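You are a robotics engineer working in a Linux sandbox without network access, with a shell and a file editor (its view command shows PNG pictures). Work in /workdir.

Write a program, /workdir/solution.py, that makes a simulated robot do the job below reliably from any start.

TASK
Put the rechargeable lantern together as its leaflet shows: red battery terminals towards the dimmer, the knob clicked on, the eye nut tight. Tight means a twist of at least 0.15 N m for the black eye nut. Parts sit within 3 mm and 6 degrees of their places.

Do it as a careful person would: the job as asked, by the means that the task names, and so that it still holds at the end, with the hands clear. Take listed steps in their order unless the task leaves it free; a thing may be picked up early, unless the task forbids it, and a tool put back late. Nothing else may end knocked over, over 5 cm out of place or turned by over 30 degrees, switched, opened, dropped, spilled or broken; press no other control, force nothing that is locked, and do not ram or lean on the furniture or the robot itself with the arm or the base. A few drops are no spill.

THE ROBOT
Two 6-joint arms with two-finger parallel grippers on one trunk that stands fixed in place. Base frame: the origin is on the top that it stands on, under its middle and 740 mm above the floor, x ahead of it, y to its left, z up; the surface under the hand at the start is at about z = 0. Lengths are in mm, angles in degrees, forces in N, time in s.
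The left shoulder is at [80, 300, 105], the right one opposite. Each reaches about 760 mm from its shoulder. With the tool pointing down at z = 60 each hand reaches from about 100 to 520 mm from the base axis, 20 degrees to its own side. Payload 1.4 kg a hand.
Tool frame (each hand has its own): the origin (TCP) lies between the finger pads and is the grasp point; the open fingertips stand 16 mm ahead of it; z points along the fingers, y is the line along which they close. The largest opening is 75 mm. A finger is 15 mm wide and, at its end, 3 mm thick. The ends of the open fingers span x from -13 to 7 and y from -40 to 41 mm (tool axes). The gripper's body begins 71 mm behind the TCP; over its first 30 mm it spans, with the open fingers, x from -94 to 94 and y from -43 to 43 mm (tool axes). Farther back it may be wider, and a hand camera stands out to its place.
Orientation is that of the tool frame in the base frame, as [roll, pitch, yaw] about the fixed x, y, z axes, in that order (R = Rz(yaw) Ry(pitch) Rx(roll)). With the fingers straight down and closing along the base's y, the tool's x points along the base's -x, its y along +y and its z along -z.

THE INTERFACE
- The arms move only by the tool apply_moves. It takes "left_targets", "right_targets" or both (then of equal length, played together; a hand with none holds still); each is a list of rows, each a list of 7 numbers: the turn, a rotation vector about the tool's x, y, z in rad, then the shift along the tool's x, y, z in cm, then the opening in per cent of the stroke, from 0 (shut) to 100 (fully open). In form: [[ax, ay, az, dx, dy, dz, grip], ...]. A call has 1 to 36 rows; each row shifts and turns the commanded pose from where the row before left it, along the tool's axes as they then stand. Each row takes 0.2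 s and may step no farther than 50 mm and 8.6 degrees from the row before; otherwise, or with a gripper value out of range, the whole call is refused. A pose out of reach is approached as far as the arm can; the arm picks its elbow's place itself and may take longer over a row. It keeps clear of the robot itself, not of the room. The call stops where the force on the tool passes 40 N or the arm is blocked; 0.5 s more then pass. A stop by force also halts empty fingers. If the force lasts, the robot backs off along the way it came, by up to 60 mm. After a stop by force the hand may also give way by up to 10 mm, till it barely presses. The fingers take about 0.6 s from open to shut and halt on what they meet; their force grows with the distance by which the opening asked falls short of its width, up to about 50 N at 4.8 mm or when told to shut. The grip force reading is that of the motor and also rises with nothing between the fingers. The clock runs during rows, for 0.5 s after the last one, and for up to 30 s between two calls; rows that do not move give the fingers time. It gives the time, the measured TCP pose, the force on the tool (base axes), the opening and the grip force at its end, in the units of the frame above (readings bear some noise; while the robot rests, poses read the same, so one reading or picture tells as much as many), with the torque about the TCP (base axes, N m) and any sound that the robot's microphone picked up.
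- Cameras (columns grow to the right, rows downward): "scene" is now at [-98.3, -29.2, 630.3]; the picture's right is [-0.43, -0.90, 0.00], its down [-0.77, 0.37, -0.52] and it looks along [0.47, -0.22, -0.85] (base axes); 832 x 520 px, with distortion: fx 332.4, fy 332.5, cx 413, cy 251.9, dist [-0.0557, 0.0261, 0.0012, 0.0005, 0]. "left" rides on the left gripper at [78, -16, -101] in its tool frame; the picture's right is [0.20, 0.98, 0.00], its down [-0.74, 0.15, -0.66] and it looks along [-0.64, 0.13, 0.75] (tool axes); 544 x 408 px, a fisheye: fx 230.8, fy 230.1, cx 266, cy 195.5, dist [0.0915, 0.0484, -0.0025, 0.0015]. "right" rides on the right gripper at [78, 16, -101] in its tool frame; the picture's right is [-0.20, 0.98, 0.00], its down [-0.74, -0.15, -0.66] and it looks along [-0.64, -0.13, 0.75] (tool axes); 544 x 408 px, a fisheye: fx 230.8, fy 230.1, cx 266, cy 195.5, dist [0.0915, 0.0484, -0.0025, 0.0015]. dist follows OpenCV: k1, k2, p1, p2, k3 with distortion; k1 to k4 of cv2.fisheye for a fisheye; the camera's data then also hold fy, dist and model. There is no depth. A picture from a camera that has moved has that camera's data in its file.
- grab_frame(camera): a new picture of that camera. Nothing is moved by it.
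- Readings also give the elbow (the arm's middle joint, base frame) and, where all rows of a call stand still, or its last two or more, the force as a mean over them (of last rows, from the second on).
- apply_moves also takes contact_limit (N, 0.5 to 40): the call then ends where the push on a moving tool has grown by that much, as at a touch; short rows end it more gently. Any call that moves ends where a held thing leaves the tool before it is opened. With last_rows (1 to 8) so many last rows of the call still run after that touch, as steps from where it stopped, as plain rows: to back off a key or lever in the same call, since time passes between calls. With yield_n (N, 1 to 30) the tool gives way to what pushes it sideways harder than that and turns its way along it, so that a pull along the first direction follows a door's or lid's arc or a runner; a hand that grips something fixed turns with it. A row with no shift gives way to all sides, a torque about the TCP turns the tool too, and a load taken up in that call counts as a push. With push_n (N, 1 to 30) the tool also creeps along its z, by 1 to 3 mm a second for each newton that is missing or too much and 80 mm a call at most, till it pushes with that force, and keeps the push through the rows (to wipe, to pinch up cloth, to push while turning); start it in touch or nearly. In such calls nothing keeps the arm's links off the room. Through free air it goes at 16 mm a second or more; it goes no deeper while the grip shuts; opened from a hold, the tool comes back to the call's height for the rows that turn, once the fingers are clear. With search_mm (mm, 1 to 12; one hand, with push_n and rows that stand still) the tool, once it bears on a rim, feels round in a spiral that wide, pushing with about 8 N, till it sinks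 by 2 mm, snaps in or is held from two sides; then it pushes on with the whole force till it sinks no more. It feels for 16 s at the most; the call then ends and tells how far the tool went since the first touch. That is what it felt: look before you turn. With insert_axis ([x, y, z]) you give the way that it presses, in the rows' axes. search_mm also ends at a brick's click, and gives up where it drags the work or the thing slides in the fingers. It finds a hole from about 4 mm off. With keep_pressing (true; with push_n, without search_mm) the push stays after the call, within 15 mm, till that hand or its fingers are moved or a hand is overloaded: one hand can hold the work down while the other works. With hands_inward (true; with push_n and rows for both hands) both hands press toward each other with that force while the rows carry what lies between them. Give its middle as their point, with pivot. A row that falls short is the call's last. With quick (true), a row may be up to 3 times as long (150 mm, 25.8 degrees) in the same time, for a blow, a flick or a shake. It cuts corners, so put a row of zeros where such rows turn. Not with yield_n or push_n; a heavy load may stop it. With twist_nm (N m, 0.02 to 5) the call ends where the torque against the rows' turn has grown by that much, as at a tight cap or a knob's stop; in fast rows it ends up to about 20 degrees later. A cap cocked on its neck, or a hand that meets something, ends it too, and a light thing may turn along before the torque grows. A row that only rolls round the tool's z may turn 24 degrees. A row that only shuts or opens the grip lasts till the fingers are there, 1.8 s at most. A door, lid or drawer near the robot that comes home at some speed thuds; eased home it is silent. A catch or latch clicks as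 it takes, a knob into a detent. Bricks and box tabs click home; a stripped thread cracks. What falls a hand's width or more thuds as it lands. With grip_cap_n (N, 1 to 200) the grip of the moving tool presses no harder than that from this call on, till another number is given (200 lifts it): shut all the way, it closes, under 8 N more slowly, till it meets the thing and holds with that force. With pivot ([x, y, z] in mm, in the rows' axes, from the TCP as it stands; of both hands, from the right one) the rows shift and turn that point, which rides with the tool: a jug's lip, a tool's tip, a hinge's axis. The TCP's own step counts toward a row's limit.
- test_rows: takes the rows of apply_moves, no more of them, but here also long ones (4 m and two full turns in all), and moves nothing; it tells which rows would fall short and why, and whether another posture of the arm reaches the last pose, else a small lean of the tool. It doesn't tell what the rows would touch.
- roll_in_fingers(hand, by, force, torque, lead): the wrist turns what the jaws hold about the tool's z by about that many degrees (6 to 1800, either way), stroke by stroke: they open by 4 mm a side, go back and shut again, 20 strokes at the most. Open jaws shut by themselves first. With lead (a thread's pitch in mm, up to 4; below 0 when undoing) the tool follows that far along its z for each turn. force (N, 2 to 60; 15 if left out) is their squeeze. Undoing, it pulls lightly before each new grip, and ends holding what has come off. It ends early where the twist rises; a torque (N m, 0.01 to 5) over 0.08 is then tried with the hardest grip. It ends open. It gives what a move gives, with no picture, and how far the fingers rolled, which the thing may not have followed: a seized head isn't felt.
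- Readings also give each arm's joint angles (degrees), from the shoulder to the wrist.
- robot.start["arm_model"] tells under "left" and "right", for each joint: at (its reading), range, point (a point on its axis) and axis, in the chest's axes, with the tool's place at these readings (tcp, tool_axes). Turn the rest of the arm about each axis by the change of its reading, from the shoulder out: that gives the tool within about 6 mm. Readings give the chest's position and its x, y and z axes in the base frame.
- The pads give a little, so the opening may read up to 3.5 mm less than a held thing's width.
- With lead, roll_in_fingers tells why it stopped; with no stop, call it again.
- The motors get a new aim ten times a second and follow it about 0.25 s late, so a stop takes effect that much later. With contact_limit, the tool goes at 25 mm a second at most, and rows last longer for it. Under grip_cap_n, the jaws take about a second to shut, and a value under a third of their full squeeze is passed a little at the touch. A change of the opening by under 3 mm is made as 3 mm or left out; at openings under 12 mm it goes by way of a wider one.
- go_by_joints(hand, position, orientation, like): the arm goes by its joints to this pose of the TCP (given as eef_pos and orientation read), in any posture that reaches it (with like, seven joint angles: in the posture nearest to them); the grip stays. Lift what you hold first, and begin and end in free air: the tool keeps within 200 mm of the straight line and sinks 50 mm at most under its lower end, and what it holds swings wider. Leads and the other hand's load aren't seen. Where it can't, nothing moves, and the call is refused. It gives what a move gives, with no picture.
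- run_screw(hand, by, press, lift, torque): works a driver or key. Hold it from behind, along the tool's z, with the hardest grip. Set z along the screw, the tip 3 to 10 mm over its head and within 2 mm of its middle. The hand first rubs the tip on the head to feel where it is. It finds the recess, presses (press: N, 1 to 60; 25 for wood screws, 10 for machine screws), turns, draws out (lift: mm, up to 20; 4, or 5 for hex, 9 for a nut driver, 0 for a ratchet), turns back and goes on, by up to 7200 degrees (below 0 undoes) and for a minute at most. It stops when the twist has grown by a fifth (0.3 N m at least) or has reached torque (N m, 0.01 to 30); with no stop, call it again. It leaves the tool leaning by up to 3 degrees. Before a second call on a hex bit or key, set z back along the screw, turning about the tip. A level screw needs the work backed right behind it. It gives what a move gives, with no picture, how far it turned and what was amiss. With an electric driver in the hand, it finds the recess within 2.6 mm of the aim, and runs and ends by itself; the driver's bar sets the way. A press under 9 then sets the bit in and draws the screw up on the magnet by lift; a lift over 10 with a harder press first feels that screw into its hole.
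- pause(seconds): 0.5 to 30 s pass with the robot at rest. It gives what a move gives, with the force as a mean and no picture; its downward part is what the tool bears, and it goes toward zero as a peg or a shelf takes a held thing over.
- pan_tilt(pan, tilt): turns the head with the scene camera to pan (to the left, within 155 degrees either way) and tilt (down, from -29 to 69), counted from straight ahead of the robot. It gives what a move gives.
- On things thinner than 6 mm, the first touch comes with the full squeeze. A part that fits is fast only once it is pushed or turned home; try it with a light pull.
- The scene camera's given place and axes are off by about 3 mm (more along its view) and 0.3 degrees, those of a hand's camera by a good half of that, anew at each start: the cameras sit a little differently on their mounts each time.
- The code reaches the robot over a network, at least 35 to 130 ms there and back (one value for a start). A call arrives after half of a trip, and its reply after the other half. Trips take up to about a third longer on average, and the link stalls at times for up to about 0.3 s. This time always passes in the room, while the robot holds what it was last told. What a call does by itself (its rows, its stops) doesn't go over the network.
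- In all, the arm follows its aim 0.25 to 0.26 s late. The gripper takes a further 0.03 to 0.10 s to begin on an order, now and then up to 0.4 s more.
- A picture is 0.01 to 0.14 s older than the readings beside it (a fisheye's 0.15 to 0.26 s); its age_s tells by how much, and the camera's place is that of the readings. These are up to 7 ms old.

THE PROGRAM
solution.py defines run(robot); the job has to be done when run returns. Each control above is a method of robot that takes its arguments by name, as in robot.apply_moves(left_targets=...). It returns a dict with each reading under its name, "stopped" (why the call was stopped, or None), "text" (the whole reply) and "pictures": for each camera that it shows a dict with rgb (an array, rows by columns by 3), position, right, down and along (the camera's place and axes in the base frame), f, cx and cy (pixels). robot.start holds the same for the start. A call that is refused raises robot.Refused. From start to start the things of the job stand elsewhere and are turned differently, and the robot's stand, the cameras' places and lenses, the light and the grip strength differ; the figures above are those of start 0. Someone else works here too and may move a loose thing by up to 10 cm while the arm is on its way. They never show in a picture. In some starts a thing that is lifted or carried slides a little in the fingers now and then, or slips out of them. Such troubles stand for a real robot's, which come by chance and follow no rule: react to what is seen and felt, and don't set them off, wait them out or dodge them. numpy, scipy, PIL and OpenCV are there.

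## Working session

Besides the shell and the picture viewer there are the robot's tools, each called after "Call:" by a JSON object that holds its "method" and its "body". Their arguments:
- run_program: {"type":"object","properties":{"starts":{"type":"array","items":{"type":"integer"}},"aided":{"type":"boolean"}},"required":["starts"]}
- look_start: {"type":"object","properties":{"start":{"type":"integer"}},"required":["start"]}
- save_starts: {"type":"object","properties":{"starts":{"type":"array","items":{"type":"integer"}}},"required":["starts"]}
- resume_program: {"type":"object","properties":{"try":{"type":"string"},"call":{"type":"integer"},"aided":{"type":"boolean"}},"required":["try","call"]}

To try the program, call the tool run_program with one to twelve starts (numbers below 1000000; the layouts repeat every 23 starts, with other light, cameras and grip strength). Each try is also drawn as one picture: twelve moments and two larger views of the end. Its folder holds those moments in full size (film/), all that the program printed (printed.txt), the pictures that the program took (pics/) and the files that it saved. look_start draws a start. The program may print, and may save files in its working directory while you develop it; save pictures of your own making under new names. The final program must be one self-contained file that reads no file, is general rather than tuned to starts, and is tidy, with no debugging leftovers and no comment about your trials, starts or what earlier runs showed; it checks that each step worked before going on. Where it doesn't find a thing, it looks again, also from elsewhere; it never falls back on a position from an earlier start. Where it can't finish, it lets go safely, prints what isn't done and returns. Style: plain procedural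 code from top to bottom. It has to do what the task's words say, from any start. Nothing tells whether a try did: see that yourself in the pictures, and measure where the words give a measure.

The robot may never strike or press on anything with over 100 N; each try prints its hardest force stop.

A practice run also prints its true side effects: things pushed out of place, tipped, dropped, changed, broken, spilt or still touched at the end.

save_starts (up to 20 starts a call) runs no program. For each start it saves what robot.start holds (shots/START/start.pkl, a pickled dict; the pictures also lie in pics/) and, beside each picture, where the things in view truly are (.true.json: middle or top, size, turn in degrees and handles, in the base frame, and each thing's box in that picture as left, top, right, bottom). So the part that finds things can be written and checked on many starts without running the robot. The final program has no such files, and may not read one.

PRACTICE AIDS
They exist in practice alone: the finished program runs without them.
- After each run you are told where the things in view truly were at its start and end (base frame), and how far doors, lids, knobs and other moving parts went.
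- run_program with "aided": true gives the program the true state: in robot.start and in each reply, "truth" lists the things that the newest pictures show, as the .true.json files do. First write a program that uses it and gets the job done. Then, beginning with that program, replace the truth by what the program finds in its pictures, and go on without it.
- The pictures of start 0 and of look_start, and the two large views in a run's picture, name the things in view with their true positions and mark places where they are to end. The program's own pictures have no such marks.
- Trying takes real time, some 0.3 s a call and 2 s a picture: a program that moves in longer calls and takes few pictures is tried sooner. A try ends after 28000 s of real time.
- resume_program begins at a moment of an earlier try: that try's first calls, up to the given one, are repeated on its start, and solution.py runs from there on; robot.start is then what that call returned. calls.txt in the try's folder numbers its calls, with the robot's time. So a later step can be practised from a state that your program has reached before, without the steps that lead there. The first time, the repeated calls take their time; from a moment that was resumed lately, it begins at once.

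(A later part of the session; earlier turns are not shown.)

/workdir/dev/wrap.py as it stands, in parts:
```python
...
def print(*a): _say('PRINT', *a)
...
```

View /tmp/m.png

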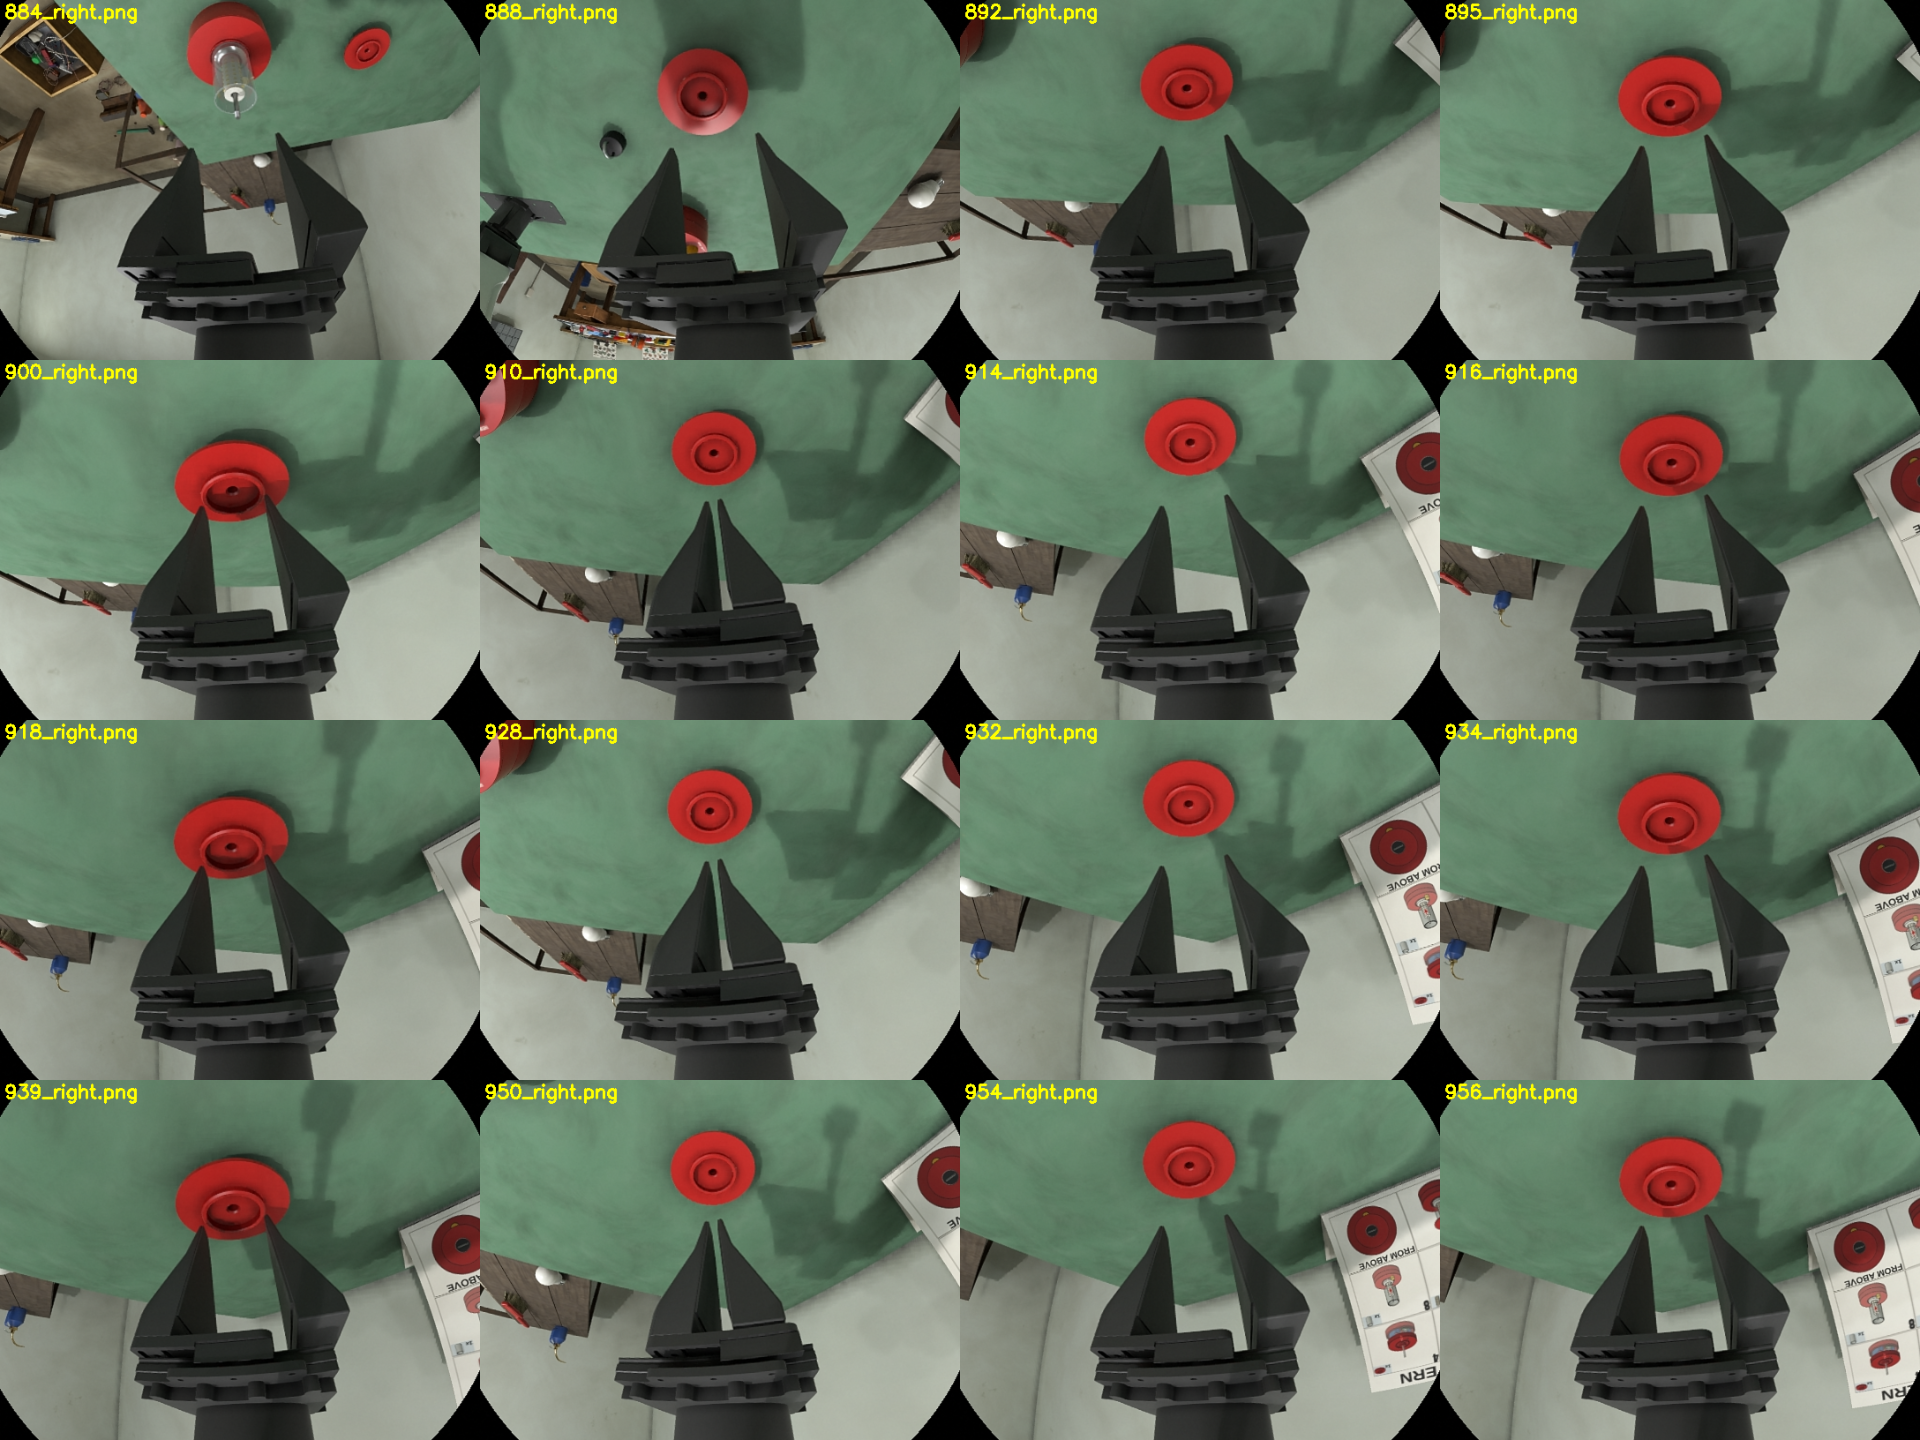

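```bash
cd /workdir/dev; cat src/60_plan.py
```

```text
# ---------------------------------------------------------------- planning

YAWS = np.arange(0, 360, 10)
TILTS = np.arange(-60, 41, 5)
PAD = np.array([2., 0, 10])
# The ways to hold each kind: height of the fingertips, shift along y, width, the tool's yaws (None for any), a rating.
GRIPS = {
    "base": [(118, 0, 5.8, None, 0)],
    "battery": [(17, 0, 22, (90, 270), 0), (17, 10, 22, (90, 270), -4), (17, -10, 22, (90, 270), -4), (21, 0, 50, (0, 180), -2)],
    "dimmer": [(17, 0, 16, (0, 180), 0), (17, 0, 30, (90, 270), 0), (26.5, 0, 13.5, None, -24)],
    "deck": [(25, 0, 27, None, 0)],
    "knob": [(3.5, 0, 16.8, None, 0)],
    "reflector": [(.6, 0, 44, None, 0)],
    "column": [(42, 0, 23.4, None, 0)],
    "globe": [(64, 0, 50, None, 0)],
    "hood": [(17.5, 0, 28, None, 0)],
    "nut": [(2.5, 0, 28, None, 0)]}
# The turns of a part that leave it the same.
SYMMETRY = {kind: YAWS for kind in GRIPS} | {"base": [0], "battery": [0], "dimmer": [0, 180], "deck": [0]}
# How far above its seat a part begins its way down, and where the fingers may let go.
LEAD_IN = {name: ROD_TOP + 5 - seat[Z, 3] for name, seat in SEAT.items()}
LEAD_IN.update({"first battery": 45, "second battery": 45, "dimmer": 45, "knob": 28, "nut": 25})
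LET_GO = {name: 0 for name in PARTS} | {"reflector": 8.5}
# The heights at which a kind can be held from any side, and how far it may lean when let go and still come to stand.
WAISTS = {"battery": (10, 17, 25), "dimmer": (12, 19), "knob": (5, 10), "column": (16, 32, 48), "globe": (22, 42, 62), "nut": (7, 10)}
MOST_LEAN = {kind: 25 for kind in GRIPS} | {"base": 4, "battery": 12, "dimmer": 8, "knob": 20, "column": 3, "globe": 5}
TABLE_LIFTS = (0, 14, 32, 55)
NUT_STROKE = 120
BEST, EASY = 38, 20  # the ratings of a move in the open, and of one that leaves some room to spare


@functools.cache
def grips_of(kind):
    """The tool's poses in a part's frame, by way, tilt and yaw; the width of each way; and a rating."""
    tool = pointing_down(YAWS, TILTS[:, None])
    drop = -(moved(tool, np.array([(-3, 0, 16), (7.5, 0, 16)]) - PAD)[..., Z]).min(-1)
    poses = np.array([shift(0, along, tips + drop) @ tool @ shift(*-PAD) for tips, along, *_ in GRIPS[kind]])
    allowed = np.array([np.where(np.isin(YAWS, YAWS if yaws is None else yaws), rating, -np.inf) for *_, yaws, rating in GRIPS[kind]])
    slant = .12 * abs(TILTS + 5) + 8 * ramp(abs(TILTS), 30, 60)
    return poses, [way[2] for way in GRIPS[kind]], allowed[:, None] - slant[:, None]


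def wide_gap(width):
    return min(75, width + 13)


def raised(tools, heights):
    """These poses of the tool so much higher up; for the first bit it moves along the faces of its fingers."""
    heights, across = np.asarray(heights, float), tools[..., :3, Y]
    aside = -np.minimum(heights, 25) * across[..., Z] / (1 - across[..., Z] ** 2).clip(.4)
    return shift(aside * across[..., X], aside * across[..., Y], heights) @ tools


def reach_error(hand, places, ideal):
    return abs(norm(places[..., :2] - shoulder(hand)[:2], axis=-1) - ideal)


def overreach(hand, places):
    """How far these places are beyond where an arm is stiff enough, and how far on the other arm's side."""
    return (reach_error(hand, places, 0) - 420).clip(0) + (SIDE[hand] * places[..., Y] - 30).clip(0)


def rate_path(hand, tools, lifts, gap, solids, own=(), slack=0):
    """How well the arm can lower the tool to each of these poses; -inf where it cannot."""
    joints = arm_joints(hand, raised(tools[..., None, :, :], lifts))
    spare = joint_room(joints - offsets(hand)).min(-1)
    rating = np.full(spare.shape, -np.inf)
    able = (spare > 3 - slack) & (abs(np.diff(joints, axis=-2)).max((-1, -2)) < 50)
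    if able.any():
        near, low = (value.min(-1) for value in clearance(hand, joints[able], gap, solids, idle=PARKED))
        inner = nearness(hand, joints[able], gap, own).min(-1) if own else 9
        value = 1.5 * np.minimum(near, 14) + np.minimum(spare[able], 9) + 2 * np.minimum(inner, 4)
        rating[able] = np.where((near > 3 - slack) & (low > -1.5 - slack) & (inner > -.8 - slack), value, -np.inf)
    return rating - .1 * overreach(hand, tools[..., :3, 3])


def rate_on_table(hand, name, pose, tools, width):
    """The rating of picking a part up from a pose, or of setting it down there."""
    solids = obstacles(name, *parts_on(name))
    return rate_path(hand, pose @ tools, TABLE_LIFTS, wide_gap(width), solids, part_solids(name, pose))


def rate_seating(hand, name, base, tools, width, slack=0):
    """The rating of lowering a part into its seat."""
    before = list(PARTS)[:list(PARTS).index(name)]
    own = [piece for part in before for piece in part_solids(part, base @ SEAT[part])]
    lifts = np.linspace(LET_GO[name], LEAD_IN[name], 2 + int(LEAD_IN[name] / 28))
    solids = obstacles(name, *before, *parts_on("base")) + part_solids("base", base)[-1:]
    solids += part_solids("knob", base @ SEAT["knob"]) * ("knob" in before)
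    turns, gap = ((0, NUT_STROKE / 2, -NUT_STROKE / 2), width + 9) if name == "nut" else ((0,), width + 5)
    seats = base @ SEAT[name] @ turn(Z, turns)
    return np.min([rate_path(hand, seat @ tools, lifts, gap, solids, own, slack) for seat in seats], 0)


def table_ratings(hand, name, pose):
    poses, widths, _ = grips_of(KIND[name])
    return np.array([rate_on_table(hand, name, pose, tools, width) for tools, width in zip(poses, widths)])


def seat_ratings(hand, name, base, slack=0):
    """The rating of each grip for seating a part, in the best of the turns that leave it the same."""
    poses, widths, rating = grips_of(KIND[name])
    seating = np.full(rating.shape, -np.inf)
    for way, width in enumerate(widths):
        allowed = np.isfinite(rating[way])
        seating[way][allowed] = rate_seating(hand, name, base, poses[way][allowed], width, slack)
    return rating + np.max([np.roll(seating, degrees // 10, -1) for degrees in SYMMETRY[KIND[name]]], 0)


def free_spots(name, centre, margin):
    """Places on the table with room for a part, the roomiest and nearest to centre first."""
    places = grid(np.arange(0, 620, 20.), np.arange(-760, 760, 20.), [5])
    space = distance(places, ROBOT_SOLIDS + obstacles(name, *parts_on(name))) - RADIUS[name]
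    rating = np.minimum(space, 2.5 * margin) - .25 * centre(places)
    rating[(space < margin) | (table_margin(places) < RADIUS[name] + 40)] = -np.inf
    spots = []
    for index in np.argsort(-rating)[:np.isfinite(rating).sum()]:
        if len(spots) < 10 and all(norm(places[index, :2] - spot[:2, 3]) > 50 for spot in spots):
            spots.append(shift(*places[index, :2]))
    return spots


def best_grip(name, ratings):
    """The best rating, and its grip as the tool's pose in the part's frame and the row of GRIPS."""
    index = np.unravel_index(ratings.argmax(), ratings.shape)
    return ratings[index], (grips_of(KIND[name])[0][index], GRIPS[KIND[name]][index[0]])


def ways_to(name, picks, spot):
    """For each turn of a part at a spot, the best (rating, hand, grip) that brings it there from its pick."""
    ways = [(-np.inf, None, None)] * len(YAWS)
    for hand, pick in picks.items():
        if np.isfinite(pick).any():
            put = table_ratings(hand, name, spot)
            for step in range(len(YAWS)):
                rating, grip = best_grip(name, pick + np.roll(put, -step, -1))
                ways[step] = max(ways[step], (rating, hand, grip), key=lambda way: way[0])
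    return ways


def pick_ratings(name):
    return {hand: table_ratings(hand, name, located(name)) + grips_of(KIND[name])[2] for hand in HANDS}


def best_seating(name):
    return max(seat_ratings(hand, name, located("base")).max() for hand in HANDS)


def lift_bars():
    """Allows again the postures that were barred after a mishap."""
    for hand in HANDS:
        arms[hand]["barred"].clear()


def plan_part(name, relay_cost):
    """The next move of a part as (hand, grip, goal): into its seat if goal is None, else to a handier spot."""
    picks, plans, slack = pick_ratings(name), [], 2 * (best_seating(name) < EASY / 2)
    seats = {hand: seat_ratings(hand, name, located("base"), slack) for hand in HANDS}
    first, last = (max(HANDS, key=lambda hand: ratings[hand].max()) for ratings in (picks, seats))
    if not np.isfinite(seats[last].max()):
        lift_bars()
        raise Trouble(f"no hand can reach the seat of the {name}")
    for hand in HANDS:
        rating, grip = best_grip(name, picks[hand] - grips_of(KIND[name])[2].clip(-99) + seats[hand])
        plans.append((rating - 6 * (not arms[hand]["calibrated"]), hand, grip, None))

    def remoteness(places):
        return reach_error(last, places, 320) + overreach(first, places) + .25 * norm(places - located(name)[:3, 3], axis=1)

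    for spot in free_spots(name, remoteness, 22):
        if max(plan[0] for plan in plans) > seats[last].max() + BEST - relay_cost - 8 * (len(plans) > 2):
            break
        onward = table_ratings(last, name, spot)
        for step, (rating, hand, grip) in enumerate(ways_to(name, picks, spot)):
            second = (np.roll(onward, -step, -1) + seats[last]).max()
            plans.append((second + min(0, rating - 62) - relay_cost, hand, grip, spot @ turn(Z, YAWS[step])))
    rating, *plan = max(plans, key=lambda plan: plan[0])
    return plan if np.isfinite(rating) else plan_righting(name)


def plan_landing(hand, name, tools, gap, ratings, slack=0):
    """The best (rating, tool, goal) for setting down a part held in one of these ways: upright, or else on its side."""
    leans = np.r_[np.linspace(-1, 1, 7) * (MOST_LEAN[KIND[name]] + 2 * slack), [-90, 90] * (KIND[name] in WAISTS)]
    lies = grounded(name, twist(leans[:, None, None] * np.c_[np.zeros((len(tools), 3)), tools[:, :3, Y]]) @ shift(z=-HEIGHT[name] / 2))
    # Where the fingertips stand out below the part, it is let go from that much higher up.
    drops = (-1.4 - lowest(hand, lies @ tools, gap)).clip(0)
    lies, ratings = shift(z=drops) @ lies, np.where(drops <= 6 * slack, ratings - 2 * abs(leans)[:, None] - 4 * drops, -np.inf)
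    lean, way = np.unravel_index(np.argsort(-ratings, axis=None)[:min(150, np.isfinite(ratings).sum())], ratings.shape)
    here, best = located(name)[:3, 3], (-np.inf, None, None)
    spots = free_spots(name, lambda places: reach_error(hand, places, 340) + .25 * norm(places - here, axis=1), 18 + HEIGHT[name] / 3)
    for spot in spots[:6] if len(way) else ():
        goals = spot @ turn(Z, YAWS[:, None]) @ lies[lean, way]
        # What lies with its top towards the shoulder is the easiest to stand up next.
        inward = goals[..., :2, Z] @ (shoulder(hand) - spot[:3, 3])[:2] / 25
        total = ratings[lean, way] + inward + rate_path(hand, goals @ tools[way], TABLE_LIFTS, gap, obstacles(name), slack=slack)
        yaw, choice = np.unravel_index(total.argmax(), total.shape)
        best = max(best, (total.max(), tools[way[choice]], goals[yaw, choice]), key=lambda landing: landing[0])
    return best


def plan_rest(hand, name):
    """A free place and turn in which a hand can set down what it holds."""
    goal = plan_landing(hand, name, inv(held_pose(hand, name))[None], arms[hand]["gap"] + 7, 0, 2.5)[2]
    if goal is None:
        raise Trouble(f"there is no room to set the {name} down")
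    return goal


def grips_from_above(name):
    """For each way to hold a part, all the tool's poses in its frame that come from above as it lies now."""
    poses, _, rating = grips_of(KIND[name])
    for way, upright, allowed in zip(GRIPS[KIND[name]], poses, np.isfinite(rating)):
        _, along, width, yaws, _ = way
        heights = WAISTS.get(KIND[name], []) if yaws or name not in BOXY else []
        height, yaw, tilt = grid(heights, yaws or YAWS, np.arange(-180, 180, 5)).T
        tools = np.r_[upright[allowed], shift(0, along, height) @ pointing_down(yaw, tilt) @ shift(*-PAD)]
        up = (located(name) @ tools)[:, Z]
        yield way, tools[(up[:, Z] < -.45) & (abs(up[:, Y]) < .75)]


def way_out(name):
    """How far a part has to be lifted before it can be carried off."""
    on_rod = name in fallen and norm((middle(name) - middle("base"))[:2]) < 10
    return max(TABLE_LIFTS[-1], on_rod * (ROD_TOP + 8 - altitude(name, located(name))))


def plan_righting(name):
    """The move (hand, grip, goal) that stands a fallen part up on the table, or turns it over on its way there."""
    foreign = obstacles(*PARTS)
    own, lifts = obstacles(name)[len(foreign):], np.linspace(0, 1, 5) ** 1.5 * way_out(name)
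    plans = []
    for slack, narrower in ((0, 0), (1, 5), (2.5, 8)):
        for hand in HANDS:
            for way, tools in grips_from_above(name):
                gap, poses = wide_gap(way[2]), located(name) @ tools
                ratings = rate_path(hand, poses, lifts, gap - narrower, foreign, own, slack) + way[4] - 25 * abs(poses[:, Z, Y])
                able = np.argsort(-ratings)[:min(250, np.isfinite(ratings).sum())]
                if len(able):
                    rating, tool, goal = plan_landing(hand, name, tools[able], gap, ratings[able])
                    plans.append((rating - 20 * (not arms[hand]["calibrated"]), hand, (tool, way), goal))
        if any(np.isfinite(plan[0]) for plan in plans):
            return max(plans, key=lambda plan: plan[0])[1:]
    lift_bars()
    raise Trouble(f"the {name} cannot be gripped where it is")


def workability(base):
    """How well the hardest of the parts still to come can be seated on a base at this pose."""
    hand, worst = min(HANDS, key=lambda hand: reach_error(hand, base[:3, 3], 320)), np.inf
    for name in ("deck", "nut", "reflector", "column", "knob", "dimmer", "first battery", "second battery"):
        if name not in parts_on("base") and worst > -np.inf:
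            worst = min(worst, seat_ratings(hand, name, base).max())
    return worst


def plan_base():
    """The move (hand, grip, goal) that brings the base to where all seats are in easy reach, or None if it is there."""
    here = located("base")
    best, plan = workability(here) + 7, None
    if best > EASY:
        return None
    picks = pick_ratings("base")

    def remoteness(places):
        return np.min([reach_error(hand, places, 320) + 90 * (not arms[hand]["calibrated"]) for hand in HANDS], 0) \
            + .2 * norm(places - here[:3, 3], axis=1)

    for spot in free_spots("base", remoteness, 15):
        ways = ways_to("base", picks, spot)
        steps = [step for step in np.argsort(abs((YAWS - heading(here) + 180) % 360 - 180)) if ways[step][0] > 40]
        for step in steps[:9:4]:
            rating = workability(spot @ turn(Z, YAWS[step]))
            if rating > best:
                best, plan = rating, (*ways[step][1:], spot @ turn(Z, YAWS[step]))
        if best > EASY:
            break
    return plan


def joint_path(knots, step):
    lengths = np.r_[0, np.cumsum(abs(np.diff(knots, axis=0) * [1, 1, .8, .5, .5, .4]).max(1) + 1e-6)]
    along = np.linspace(0, lengths[-1], 2 + int(lengths[-1] / step))
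    return np.array([np.interp(along, lengths, column) for column in np.transpose(knots)]).T


def held_pose(hand, name):
    return inv(true_tool(hand)) @ located(name)


def route(hand, goal):
    """The knots of a way in joint space that keeps hand and load high, clear of things and about level."""
    start, gap, held = true_joints(hand), arms[hand]["gap"], parts_on(hand)
    load = load_balls(held[0], held_pose(hand, held[0])) if held else NO_LOAD
    upright = inv(true_tool(hand))[:3, Z]
    solids = obstacles()
    least = np.minimum(np.minimum(*clearance(hand, np.array([start, goal]), gap, solids, load)) - 1, 8)

    def costs(choices, step):
        paths = [joint_path(np.array([start, *vias, goal]), step) for vias in choices]
        joints = np.concatenate(paths)
        near, low = clearance(hand, joints, gap, solids, load)
        need = np.minimum(8, np.minimum(*[end + .7 * abs(joints - at).max(1) for end, at in zip(least, (start, goal))]))
        lean = np.degrees(np.arccos((tool_pose(hand, joints)[:, Z, :3] @ upright).clip(-1, 1))) * bool(held)
        cost = 1 + 6 * ramp(near, 45, 0) ** 2 + 1.5 * ramp(low, 110, 20) + (lean / (10 if "base" in held else 25)) ** 2
        cost += 300 * (joint_room(joints - offsets(hand)) < -2)
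        cost += 300 * (np.minimum(near, low) < need) * (1 + (need - np.minimum(near, low)) / 20)
        pieces = np.split(cost, np.cumsum([len(path) for path in paths])[:-1])
        lengths = [norm(np.diff(path, axis=0), axis=1).sum() for path in paths]
        return np.array([(piece.mean() * length, piece.max()) for piece, length in zip(pieces, lengths)])

    straight = np.array([.7 * start + .3 * goal, .3 * start + .7 * goal])
    if costs([straight], .7)[0, 1] < (300 if abs(goal - start).max() < 12 else 2.5):
        return np.array([start, goal])
    lifted = [np.array([start, goal]) + [0, -a, -b, c, 0, 0] for a, b, c in grid([0, 12, 30], [0, 15], [0, 20])]
    for step, spread, rounds in ((3, 12, 4), (1.5, 30, 8), (1.5, 60, 12)):
        choices = np.array([straight] + lifted)
        for attempt in range(rounds):
            choices = choices.clip(JOINT_LOW + 2 + offsets(hand), JOINT_HIGH - 2 + offsets(hand))
            best = choices[costs(choices, step)[:, 0].argmin()]
            choices = best + dice.normal(size=(16, 2, 6)) * np.linspace(0, spread * (1 - attempt / rounds), 16)[:, None, None]
        if costs([best], .7)[0, 1] < 300:
            return np.array([start, *best, goal])
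    arms[hand]["barred"].append(goal)
    raise Trouble(f"no free way for the {hand} hand")


def viewpoints(hand, target, avoid, slant):
    """Postures from which the hand's camera looks down on a place, the best first."""
    yaw, tilt, away = grid(np.arange(0, 360, 15), [-55, -40, -25, -12, 0, 12, 25], [80, 120, 170]).T
    joints = arm_joints(hand, shift(*target) @ pointing_down(yaw, tilt) @ shift(-12, 0, -away))
    able = joint_room(joints - offsets(hand)) > 4
    if not able.any():
        return []
    joints, tilt, away = joints[able], tilt[able], away[able]
    near = np.minimum(*clearance(hand, joints, arms[hand]["gap"], obstacles()))
    rating = np.minimum(near, 50) - .5 * abs(tilt - slant) - .1 * away - .12 * abs(joints - true_joints(hand)).max(1)
    for earlier in avoid:
        rating -= 40 * ramp(norm(joints - earlier, axis=1), 110, 0)
    order = np.argsort(-rating)
    return list(joints[order[near[order] > (16 if arms[hand]["calibrated"] else 32)]])
```

```bash
cd /workdir/dev; sed -n 1,90p src/20_shapes.py; cd /workdir/runs; python3 - <<'E'
import glob,re,cv2,numpy as np,json
def lst(r):
    fs=sorted(glob.glob(f'{r}/pics/*_right.png'),key=lambda f:int(re.findall(r'\d+',f.split('/')[-1])[0]))
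    return fs
fs=lst('036_start285')
print([f.split('/')[-1][:-10] for f in fs[-50:]])
ims=[]
for f in fs[-46:-30]:
    im=cv2.imread(f); cv2.putText(im,f.split('/')[-1],(5,20),0,.7,(0,255,255),2); ims.append(cv2.resize(im,(480,360)))
cv2.imwrite('/tmp/m.png',np.vstack([np.hstack(ims[i:i+4]) for i in range(0,len(ims),4)]))
E
```

```text
# ---------------------------------------------------------------- shapes of the parts and of the hand

# Each paint is a colour class and a brightness.  "blank" gives no edges, "eye" is the room that
# the nut's eye may take up, and "finger" is the robot's own.
PAINTS = {
    "table": ("table", 100), "red": ("red", 90), "dark red": ("red", 50),
    "blue": ("blue", 90), "dark blue": ("blue", 55), "yellow": ("yellow", 140), "ochre": ("yellow", 100),
    "white": ("white", 205), "grey": ("white", 130),
    "steel": ("steel", 120), "black": ("black", 25), "sheen": ("black", 55), "green": ("green", 70),
    "glass": ("glass", 120), "rim": ("glass", 150), "hole": ("hole", 20),
    "blank": ("blank", 0), "eye": ("blank", 0), "finger": ("finger", 50)}
PAINT = {name: index for index, name in enumerate(PAINTS)}
COLOUR = np.array([colour for colour, _ in PAINTS.values()])
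BRIGHTNESS = np.array([brightness for _, brightness in PAINTS.values()])
# What is shiny, pale or green has no sure colour against its background.
VAGUE = np.isin(list(PAINTS), ("steel", "sheen", "glass", "rim", "white", "grey", "green", "hole", "dark blue"))

# Cross sections of a finger: z, then its span in x and in y from the pad.
FINGER = np.array([(-72, -95, 8, 3, 26), (-54, -95, 8, 2, 25), (-39, -59, 8, 1, 22), (-12, -28, 7.5, 0, 9), (16, -3, 7.5, 0, 3)])
# Its outline as the hand's camera sees it: x, y from the pad, z.
FINGER_OUTLINE = np.array([(7.1, 19.3, -41.8), (7.2, 7.1, -12.9), (7, 2.4, 14.3), (6.1, 0, 14.8), (-4.3, -.2, 14.2),
                           (-18.4, -.1, -1.8), (-41.3, 1.4, -27.7)])


def loft(rings, paints):
    """The quadrangles that join each ring of points to the next, and their paints."""
    rings = np.array(rings, float)
    ahead = np.roll(rings, -1, 1)
    faces = np.stack([rings[:-1], ahead[:-1], ahead[1:], rings[1:]], 2)
    return faces.reshape(-1, 4, 3), np.repeat([PAINT[paint] for paint in paints], rings.shape[1])


def lathe(start, *steps, at=(0, 0), sides=40):
    """A turned shape, from (radius, z) along steps of (paint, radius, z)."""
    angle = np.arange(sides) * 2 * np.pi / sides
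    circle = np.c_[np.cos(angle), np.sin(angle)]
    rings = [np.c_[circle * r + at, np.full(sides, z)] for r, z in [start] + [step[1:] for step in steps]]
    return loft(rings, [step[0] for step in steps])


def oblong(x0, x1, y0, y1, z):
    return [(x0, y0, z), (x1, y0, z), (x1, y1, z), (x0, y1, z)]


def block(x, y, half_x, half_y, start, *steps):
    """Like lathe for oblongs; the radius counts from their outline, and None closes the face."""
    rings = [oblong(x, x, y, y, z) if r is None else oblong(x - half_x - r, x + half_x + r, y - half_y - r, y + half_y + r, z)
             for r, z in [start] + [step[1:] for step in steps]]
    return loft(rings, [step[0] for step in steps])


def join(*pieces):
    return np.concatenate([piece[0] for piece in pieces]), np.concatenate([piece[1] for piece in pieces])


def posed(pose, piece):
    return moved(pose, piece[0].reshape(-1, 3)).reshape(-1, 4, 3), piece[1]


def with_seams(piece):
    """Adds the rows (face, side, face beyond that side) that edges are drawn from."""
    corners, open_sides, seams = np.round(piece[0] * 50).astype(int).tolist(), {}, []
    for face, side in np.ndindex(len(corners), 4):
        a, b = tuple(corners[face][side]), tuple(corners[face][(side + 1) % 4])
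        if a != b and (b, a) in open_sides:
            other, other_side = open_sides[b, a]
            seams += [(face, side, other), (other, other_side, face)]
        open_sides[a, b] = face, side
    return piece[0], piece[1], np.array(seams)


def spot(x, y, z, radius, paint):
    return lathe((0, z - .1), (paint, radius, z + .1), (paint, 0, z + .1), at=(x, y), sides=16)


def patch(x, y, z, half_x, half_y, paint):
    return block(x, y, half_x, half_y, (None, z - .1), (paint, 0, z + .1), (paint, None, z + .1))


def pocket(x, y, half_x, half_y):
    return block(x, y, half_x, half_y, (2.2, 4), ("dark red", 2.2, 14), ("red", 0, 14), ("dark red", 0, 4))


def hand_shape(gap):
    pieces = [block(-43, 0, 51, 43, (None, -92), ("finger", 0, -92), ("finger", 0, -62), ("finger", None, -62))]
    for side in (1, -1):
        rings = [oblong(x0 - 1.5, x1 + 1.5, *sorted(side * (gap / 2 + np.array([y0 - .6, y1 + 1]))), z)
                 for z, x0, x1, y0, y1 in FINGER]
        pieces.append(loft(rings + [[np.mean(rings[-1], 0)] * 4], ["finger"] * len(FINGER)))
    return join(*pieces)
['510', '513', '522', '527', '529', '533', '536', '540', '541', '545', '556', '562', '565', '569', '571', '575', '579', '582', '583', '587', '601', '607', '610', '615', '617', '619', '622', '625', '626', '633', '657', '660', '664', '681', '698', '713', '727', '740', '755', '772', '786', '800', '818', '834', '848', '863', '877', '890', '905', '914']
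```

View /tmp/m.png

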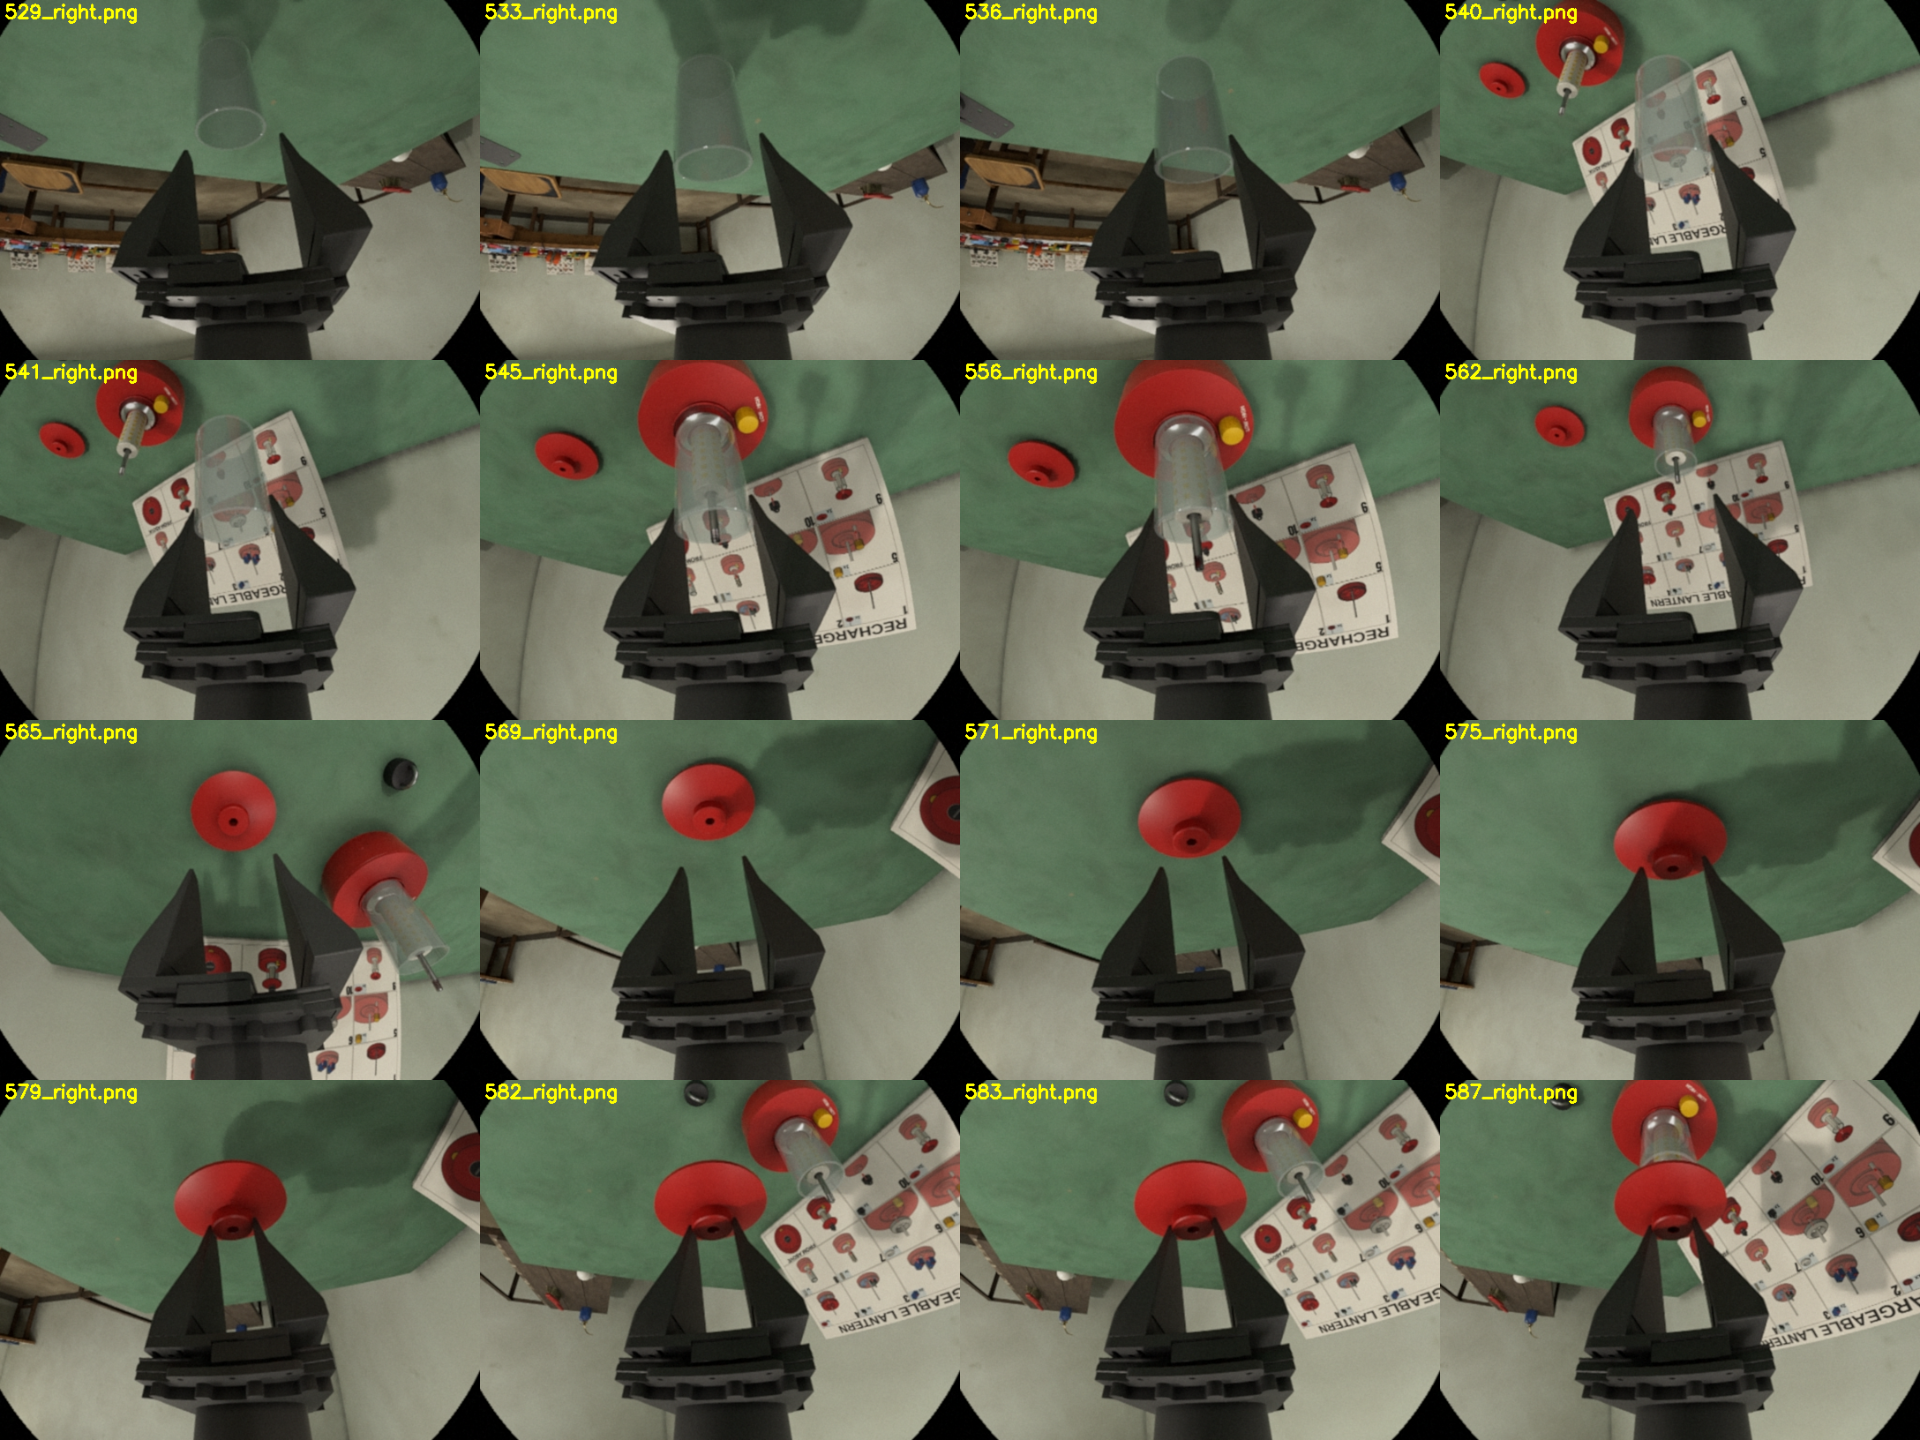

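```bash
cd /workdir/runs; cat > /tmp/mont.py <<'E'
import glob,re,cv2,numpy as np,sys
r,a,b=sys.argv[1],int(sys.argv[2]),int(sys.argv[3]); cols=int(sys.argv[4]) if len(sys.argv)>4 else 6
n=lambda f:int(re.findall(r'\d+',f.split('/')[-1])[0])
fs=[f for f in sorted(glob.glob(f'/workdir/runs/{r}/pics/*.png'),key=n) if a<=n(f)<=b]
w=1920//cols;h=w*3//4
ims=[]
for f in fs:
    im=cv2.resize(cv2.imread(f),(w,h),interpolation=cv2.INTER_AREA); cv2.putText(im,f.split('/')[-1][:-4],(5,15),0,.5,(0,255,255),1); ims.append(im)
while len(ims)%cols: ims.append(ims[0]*0)
cv2.imwrite('/tmp/m.png',np.vstack([np.hstack(ims[i:i+cols]) for i in range(0,len(ims),cols)])); print(len(fs))
E
python3 /tmp/mont.py 036_start284 0 130
```

```text
34
```

View /tmp/m.png

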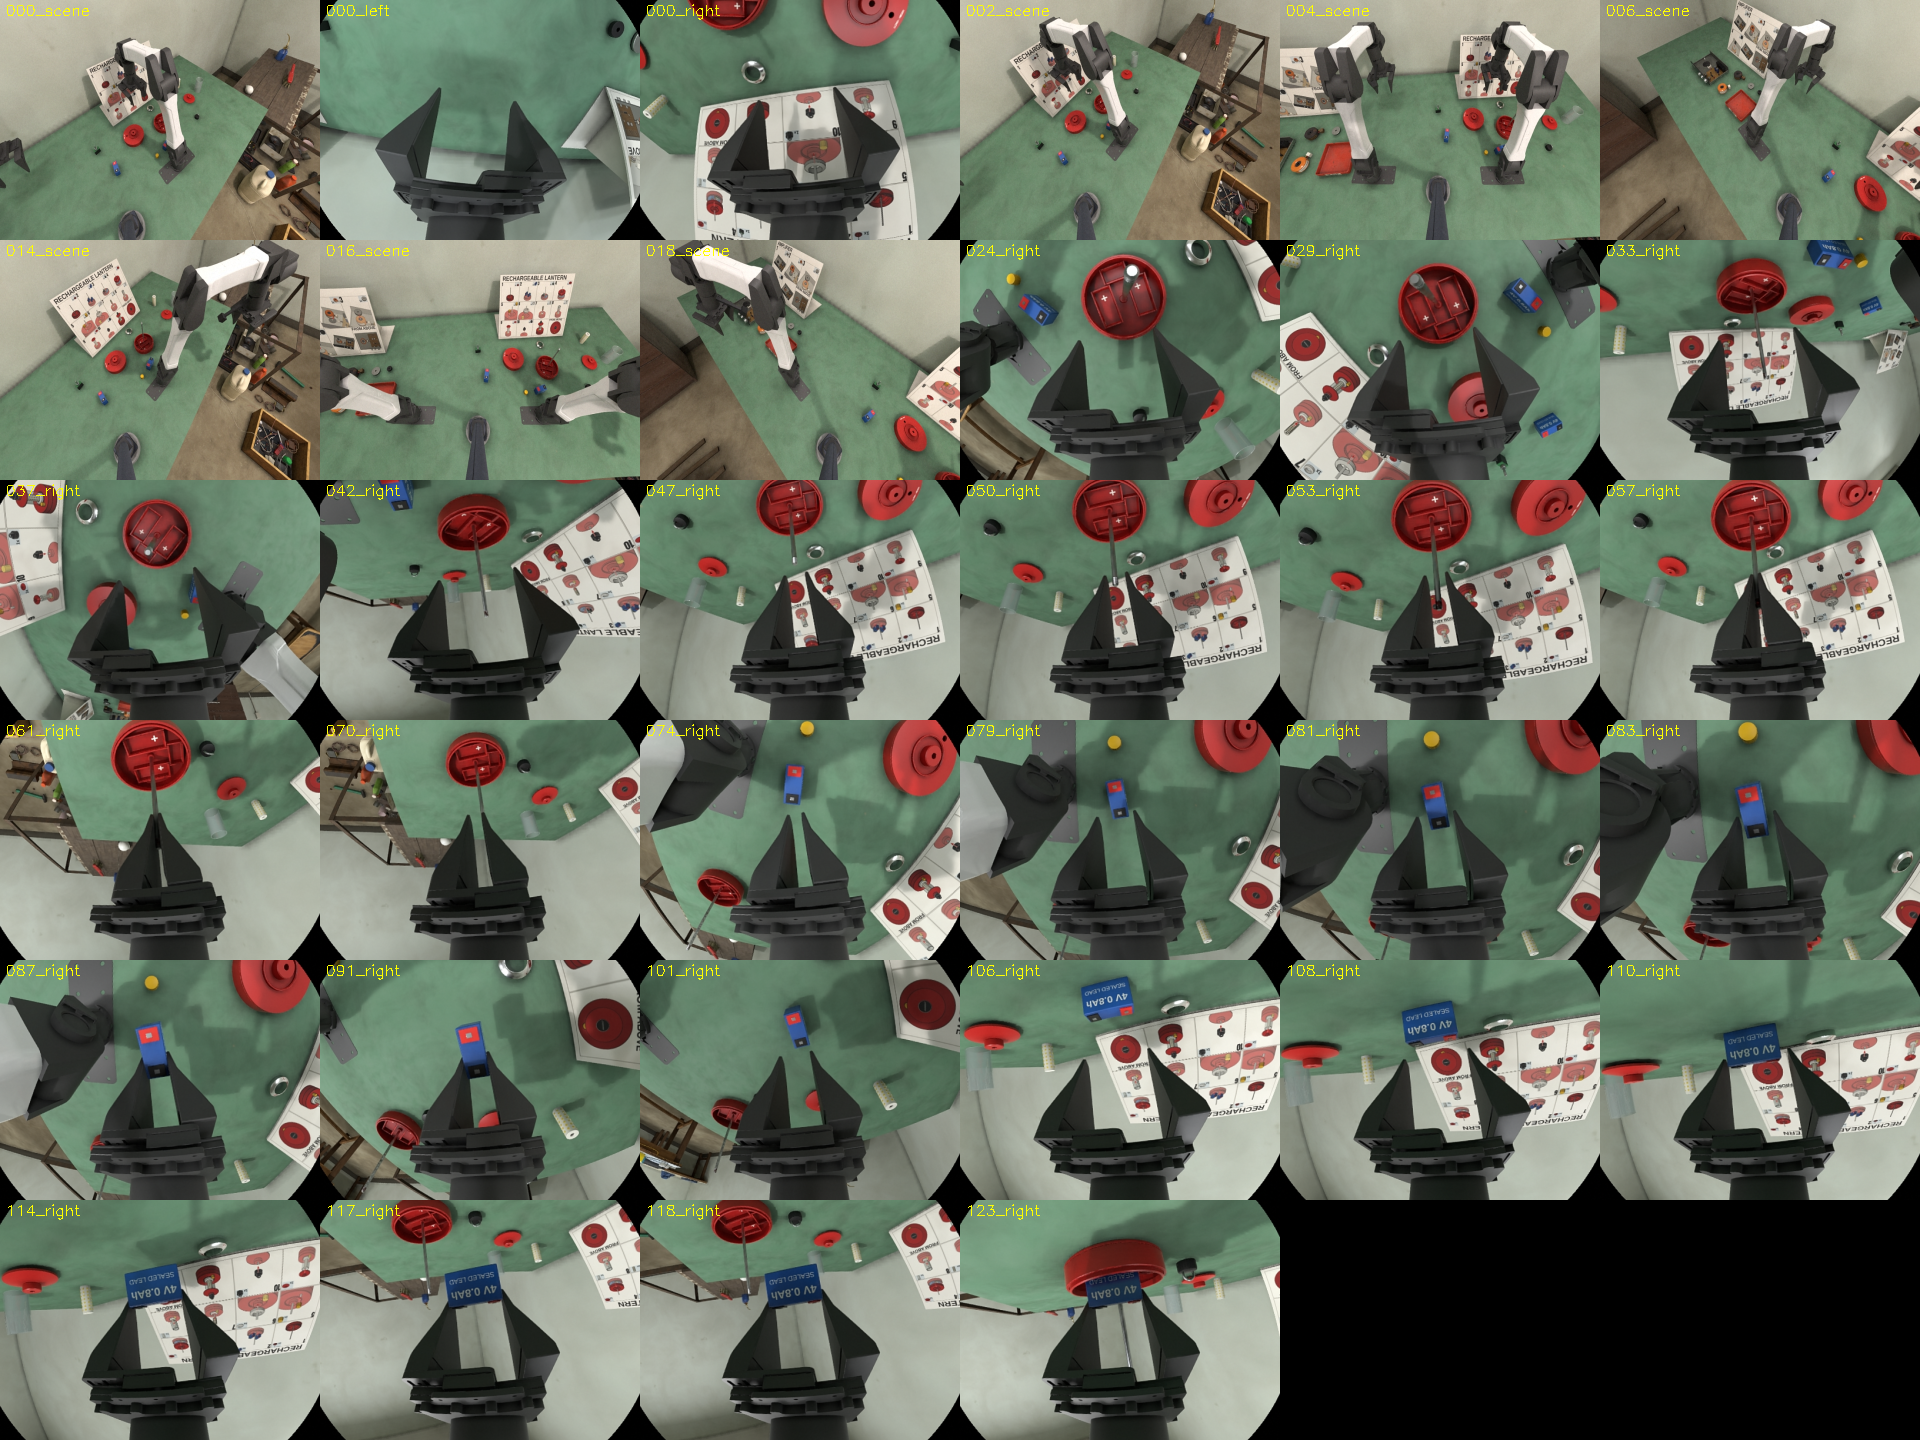

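```bash
python3 /tmp/mont.py 036_start284 124 446
```

```text
36
```

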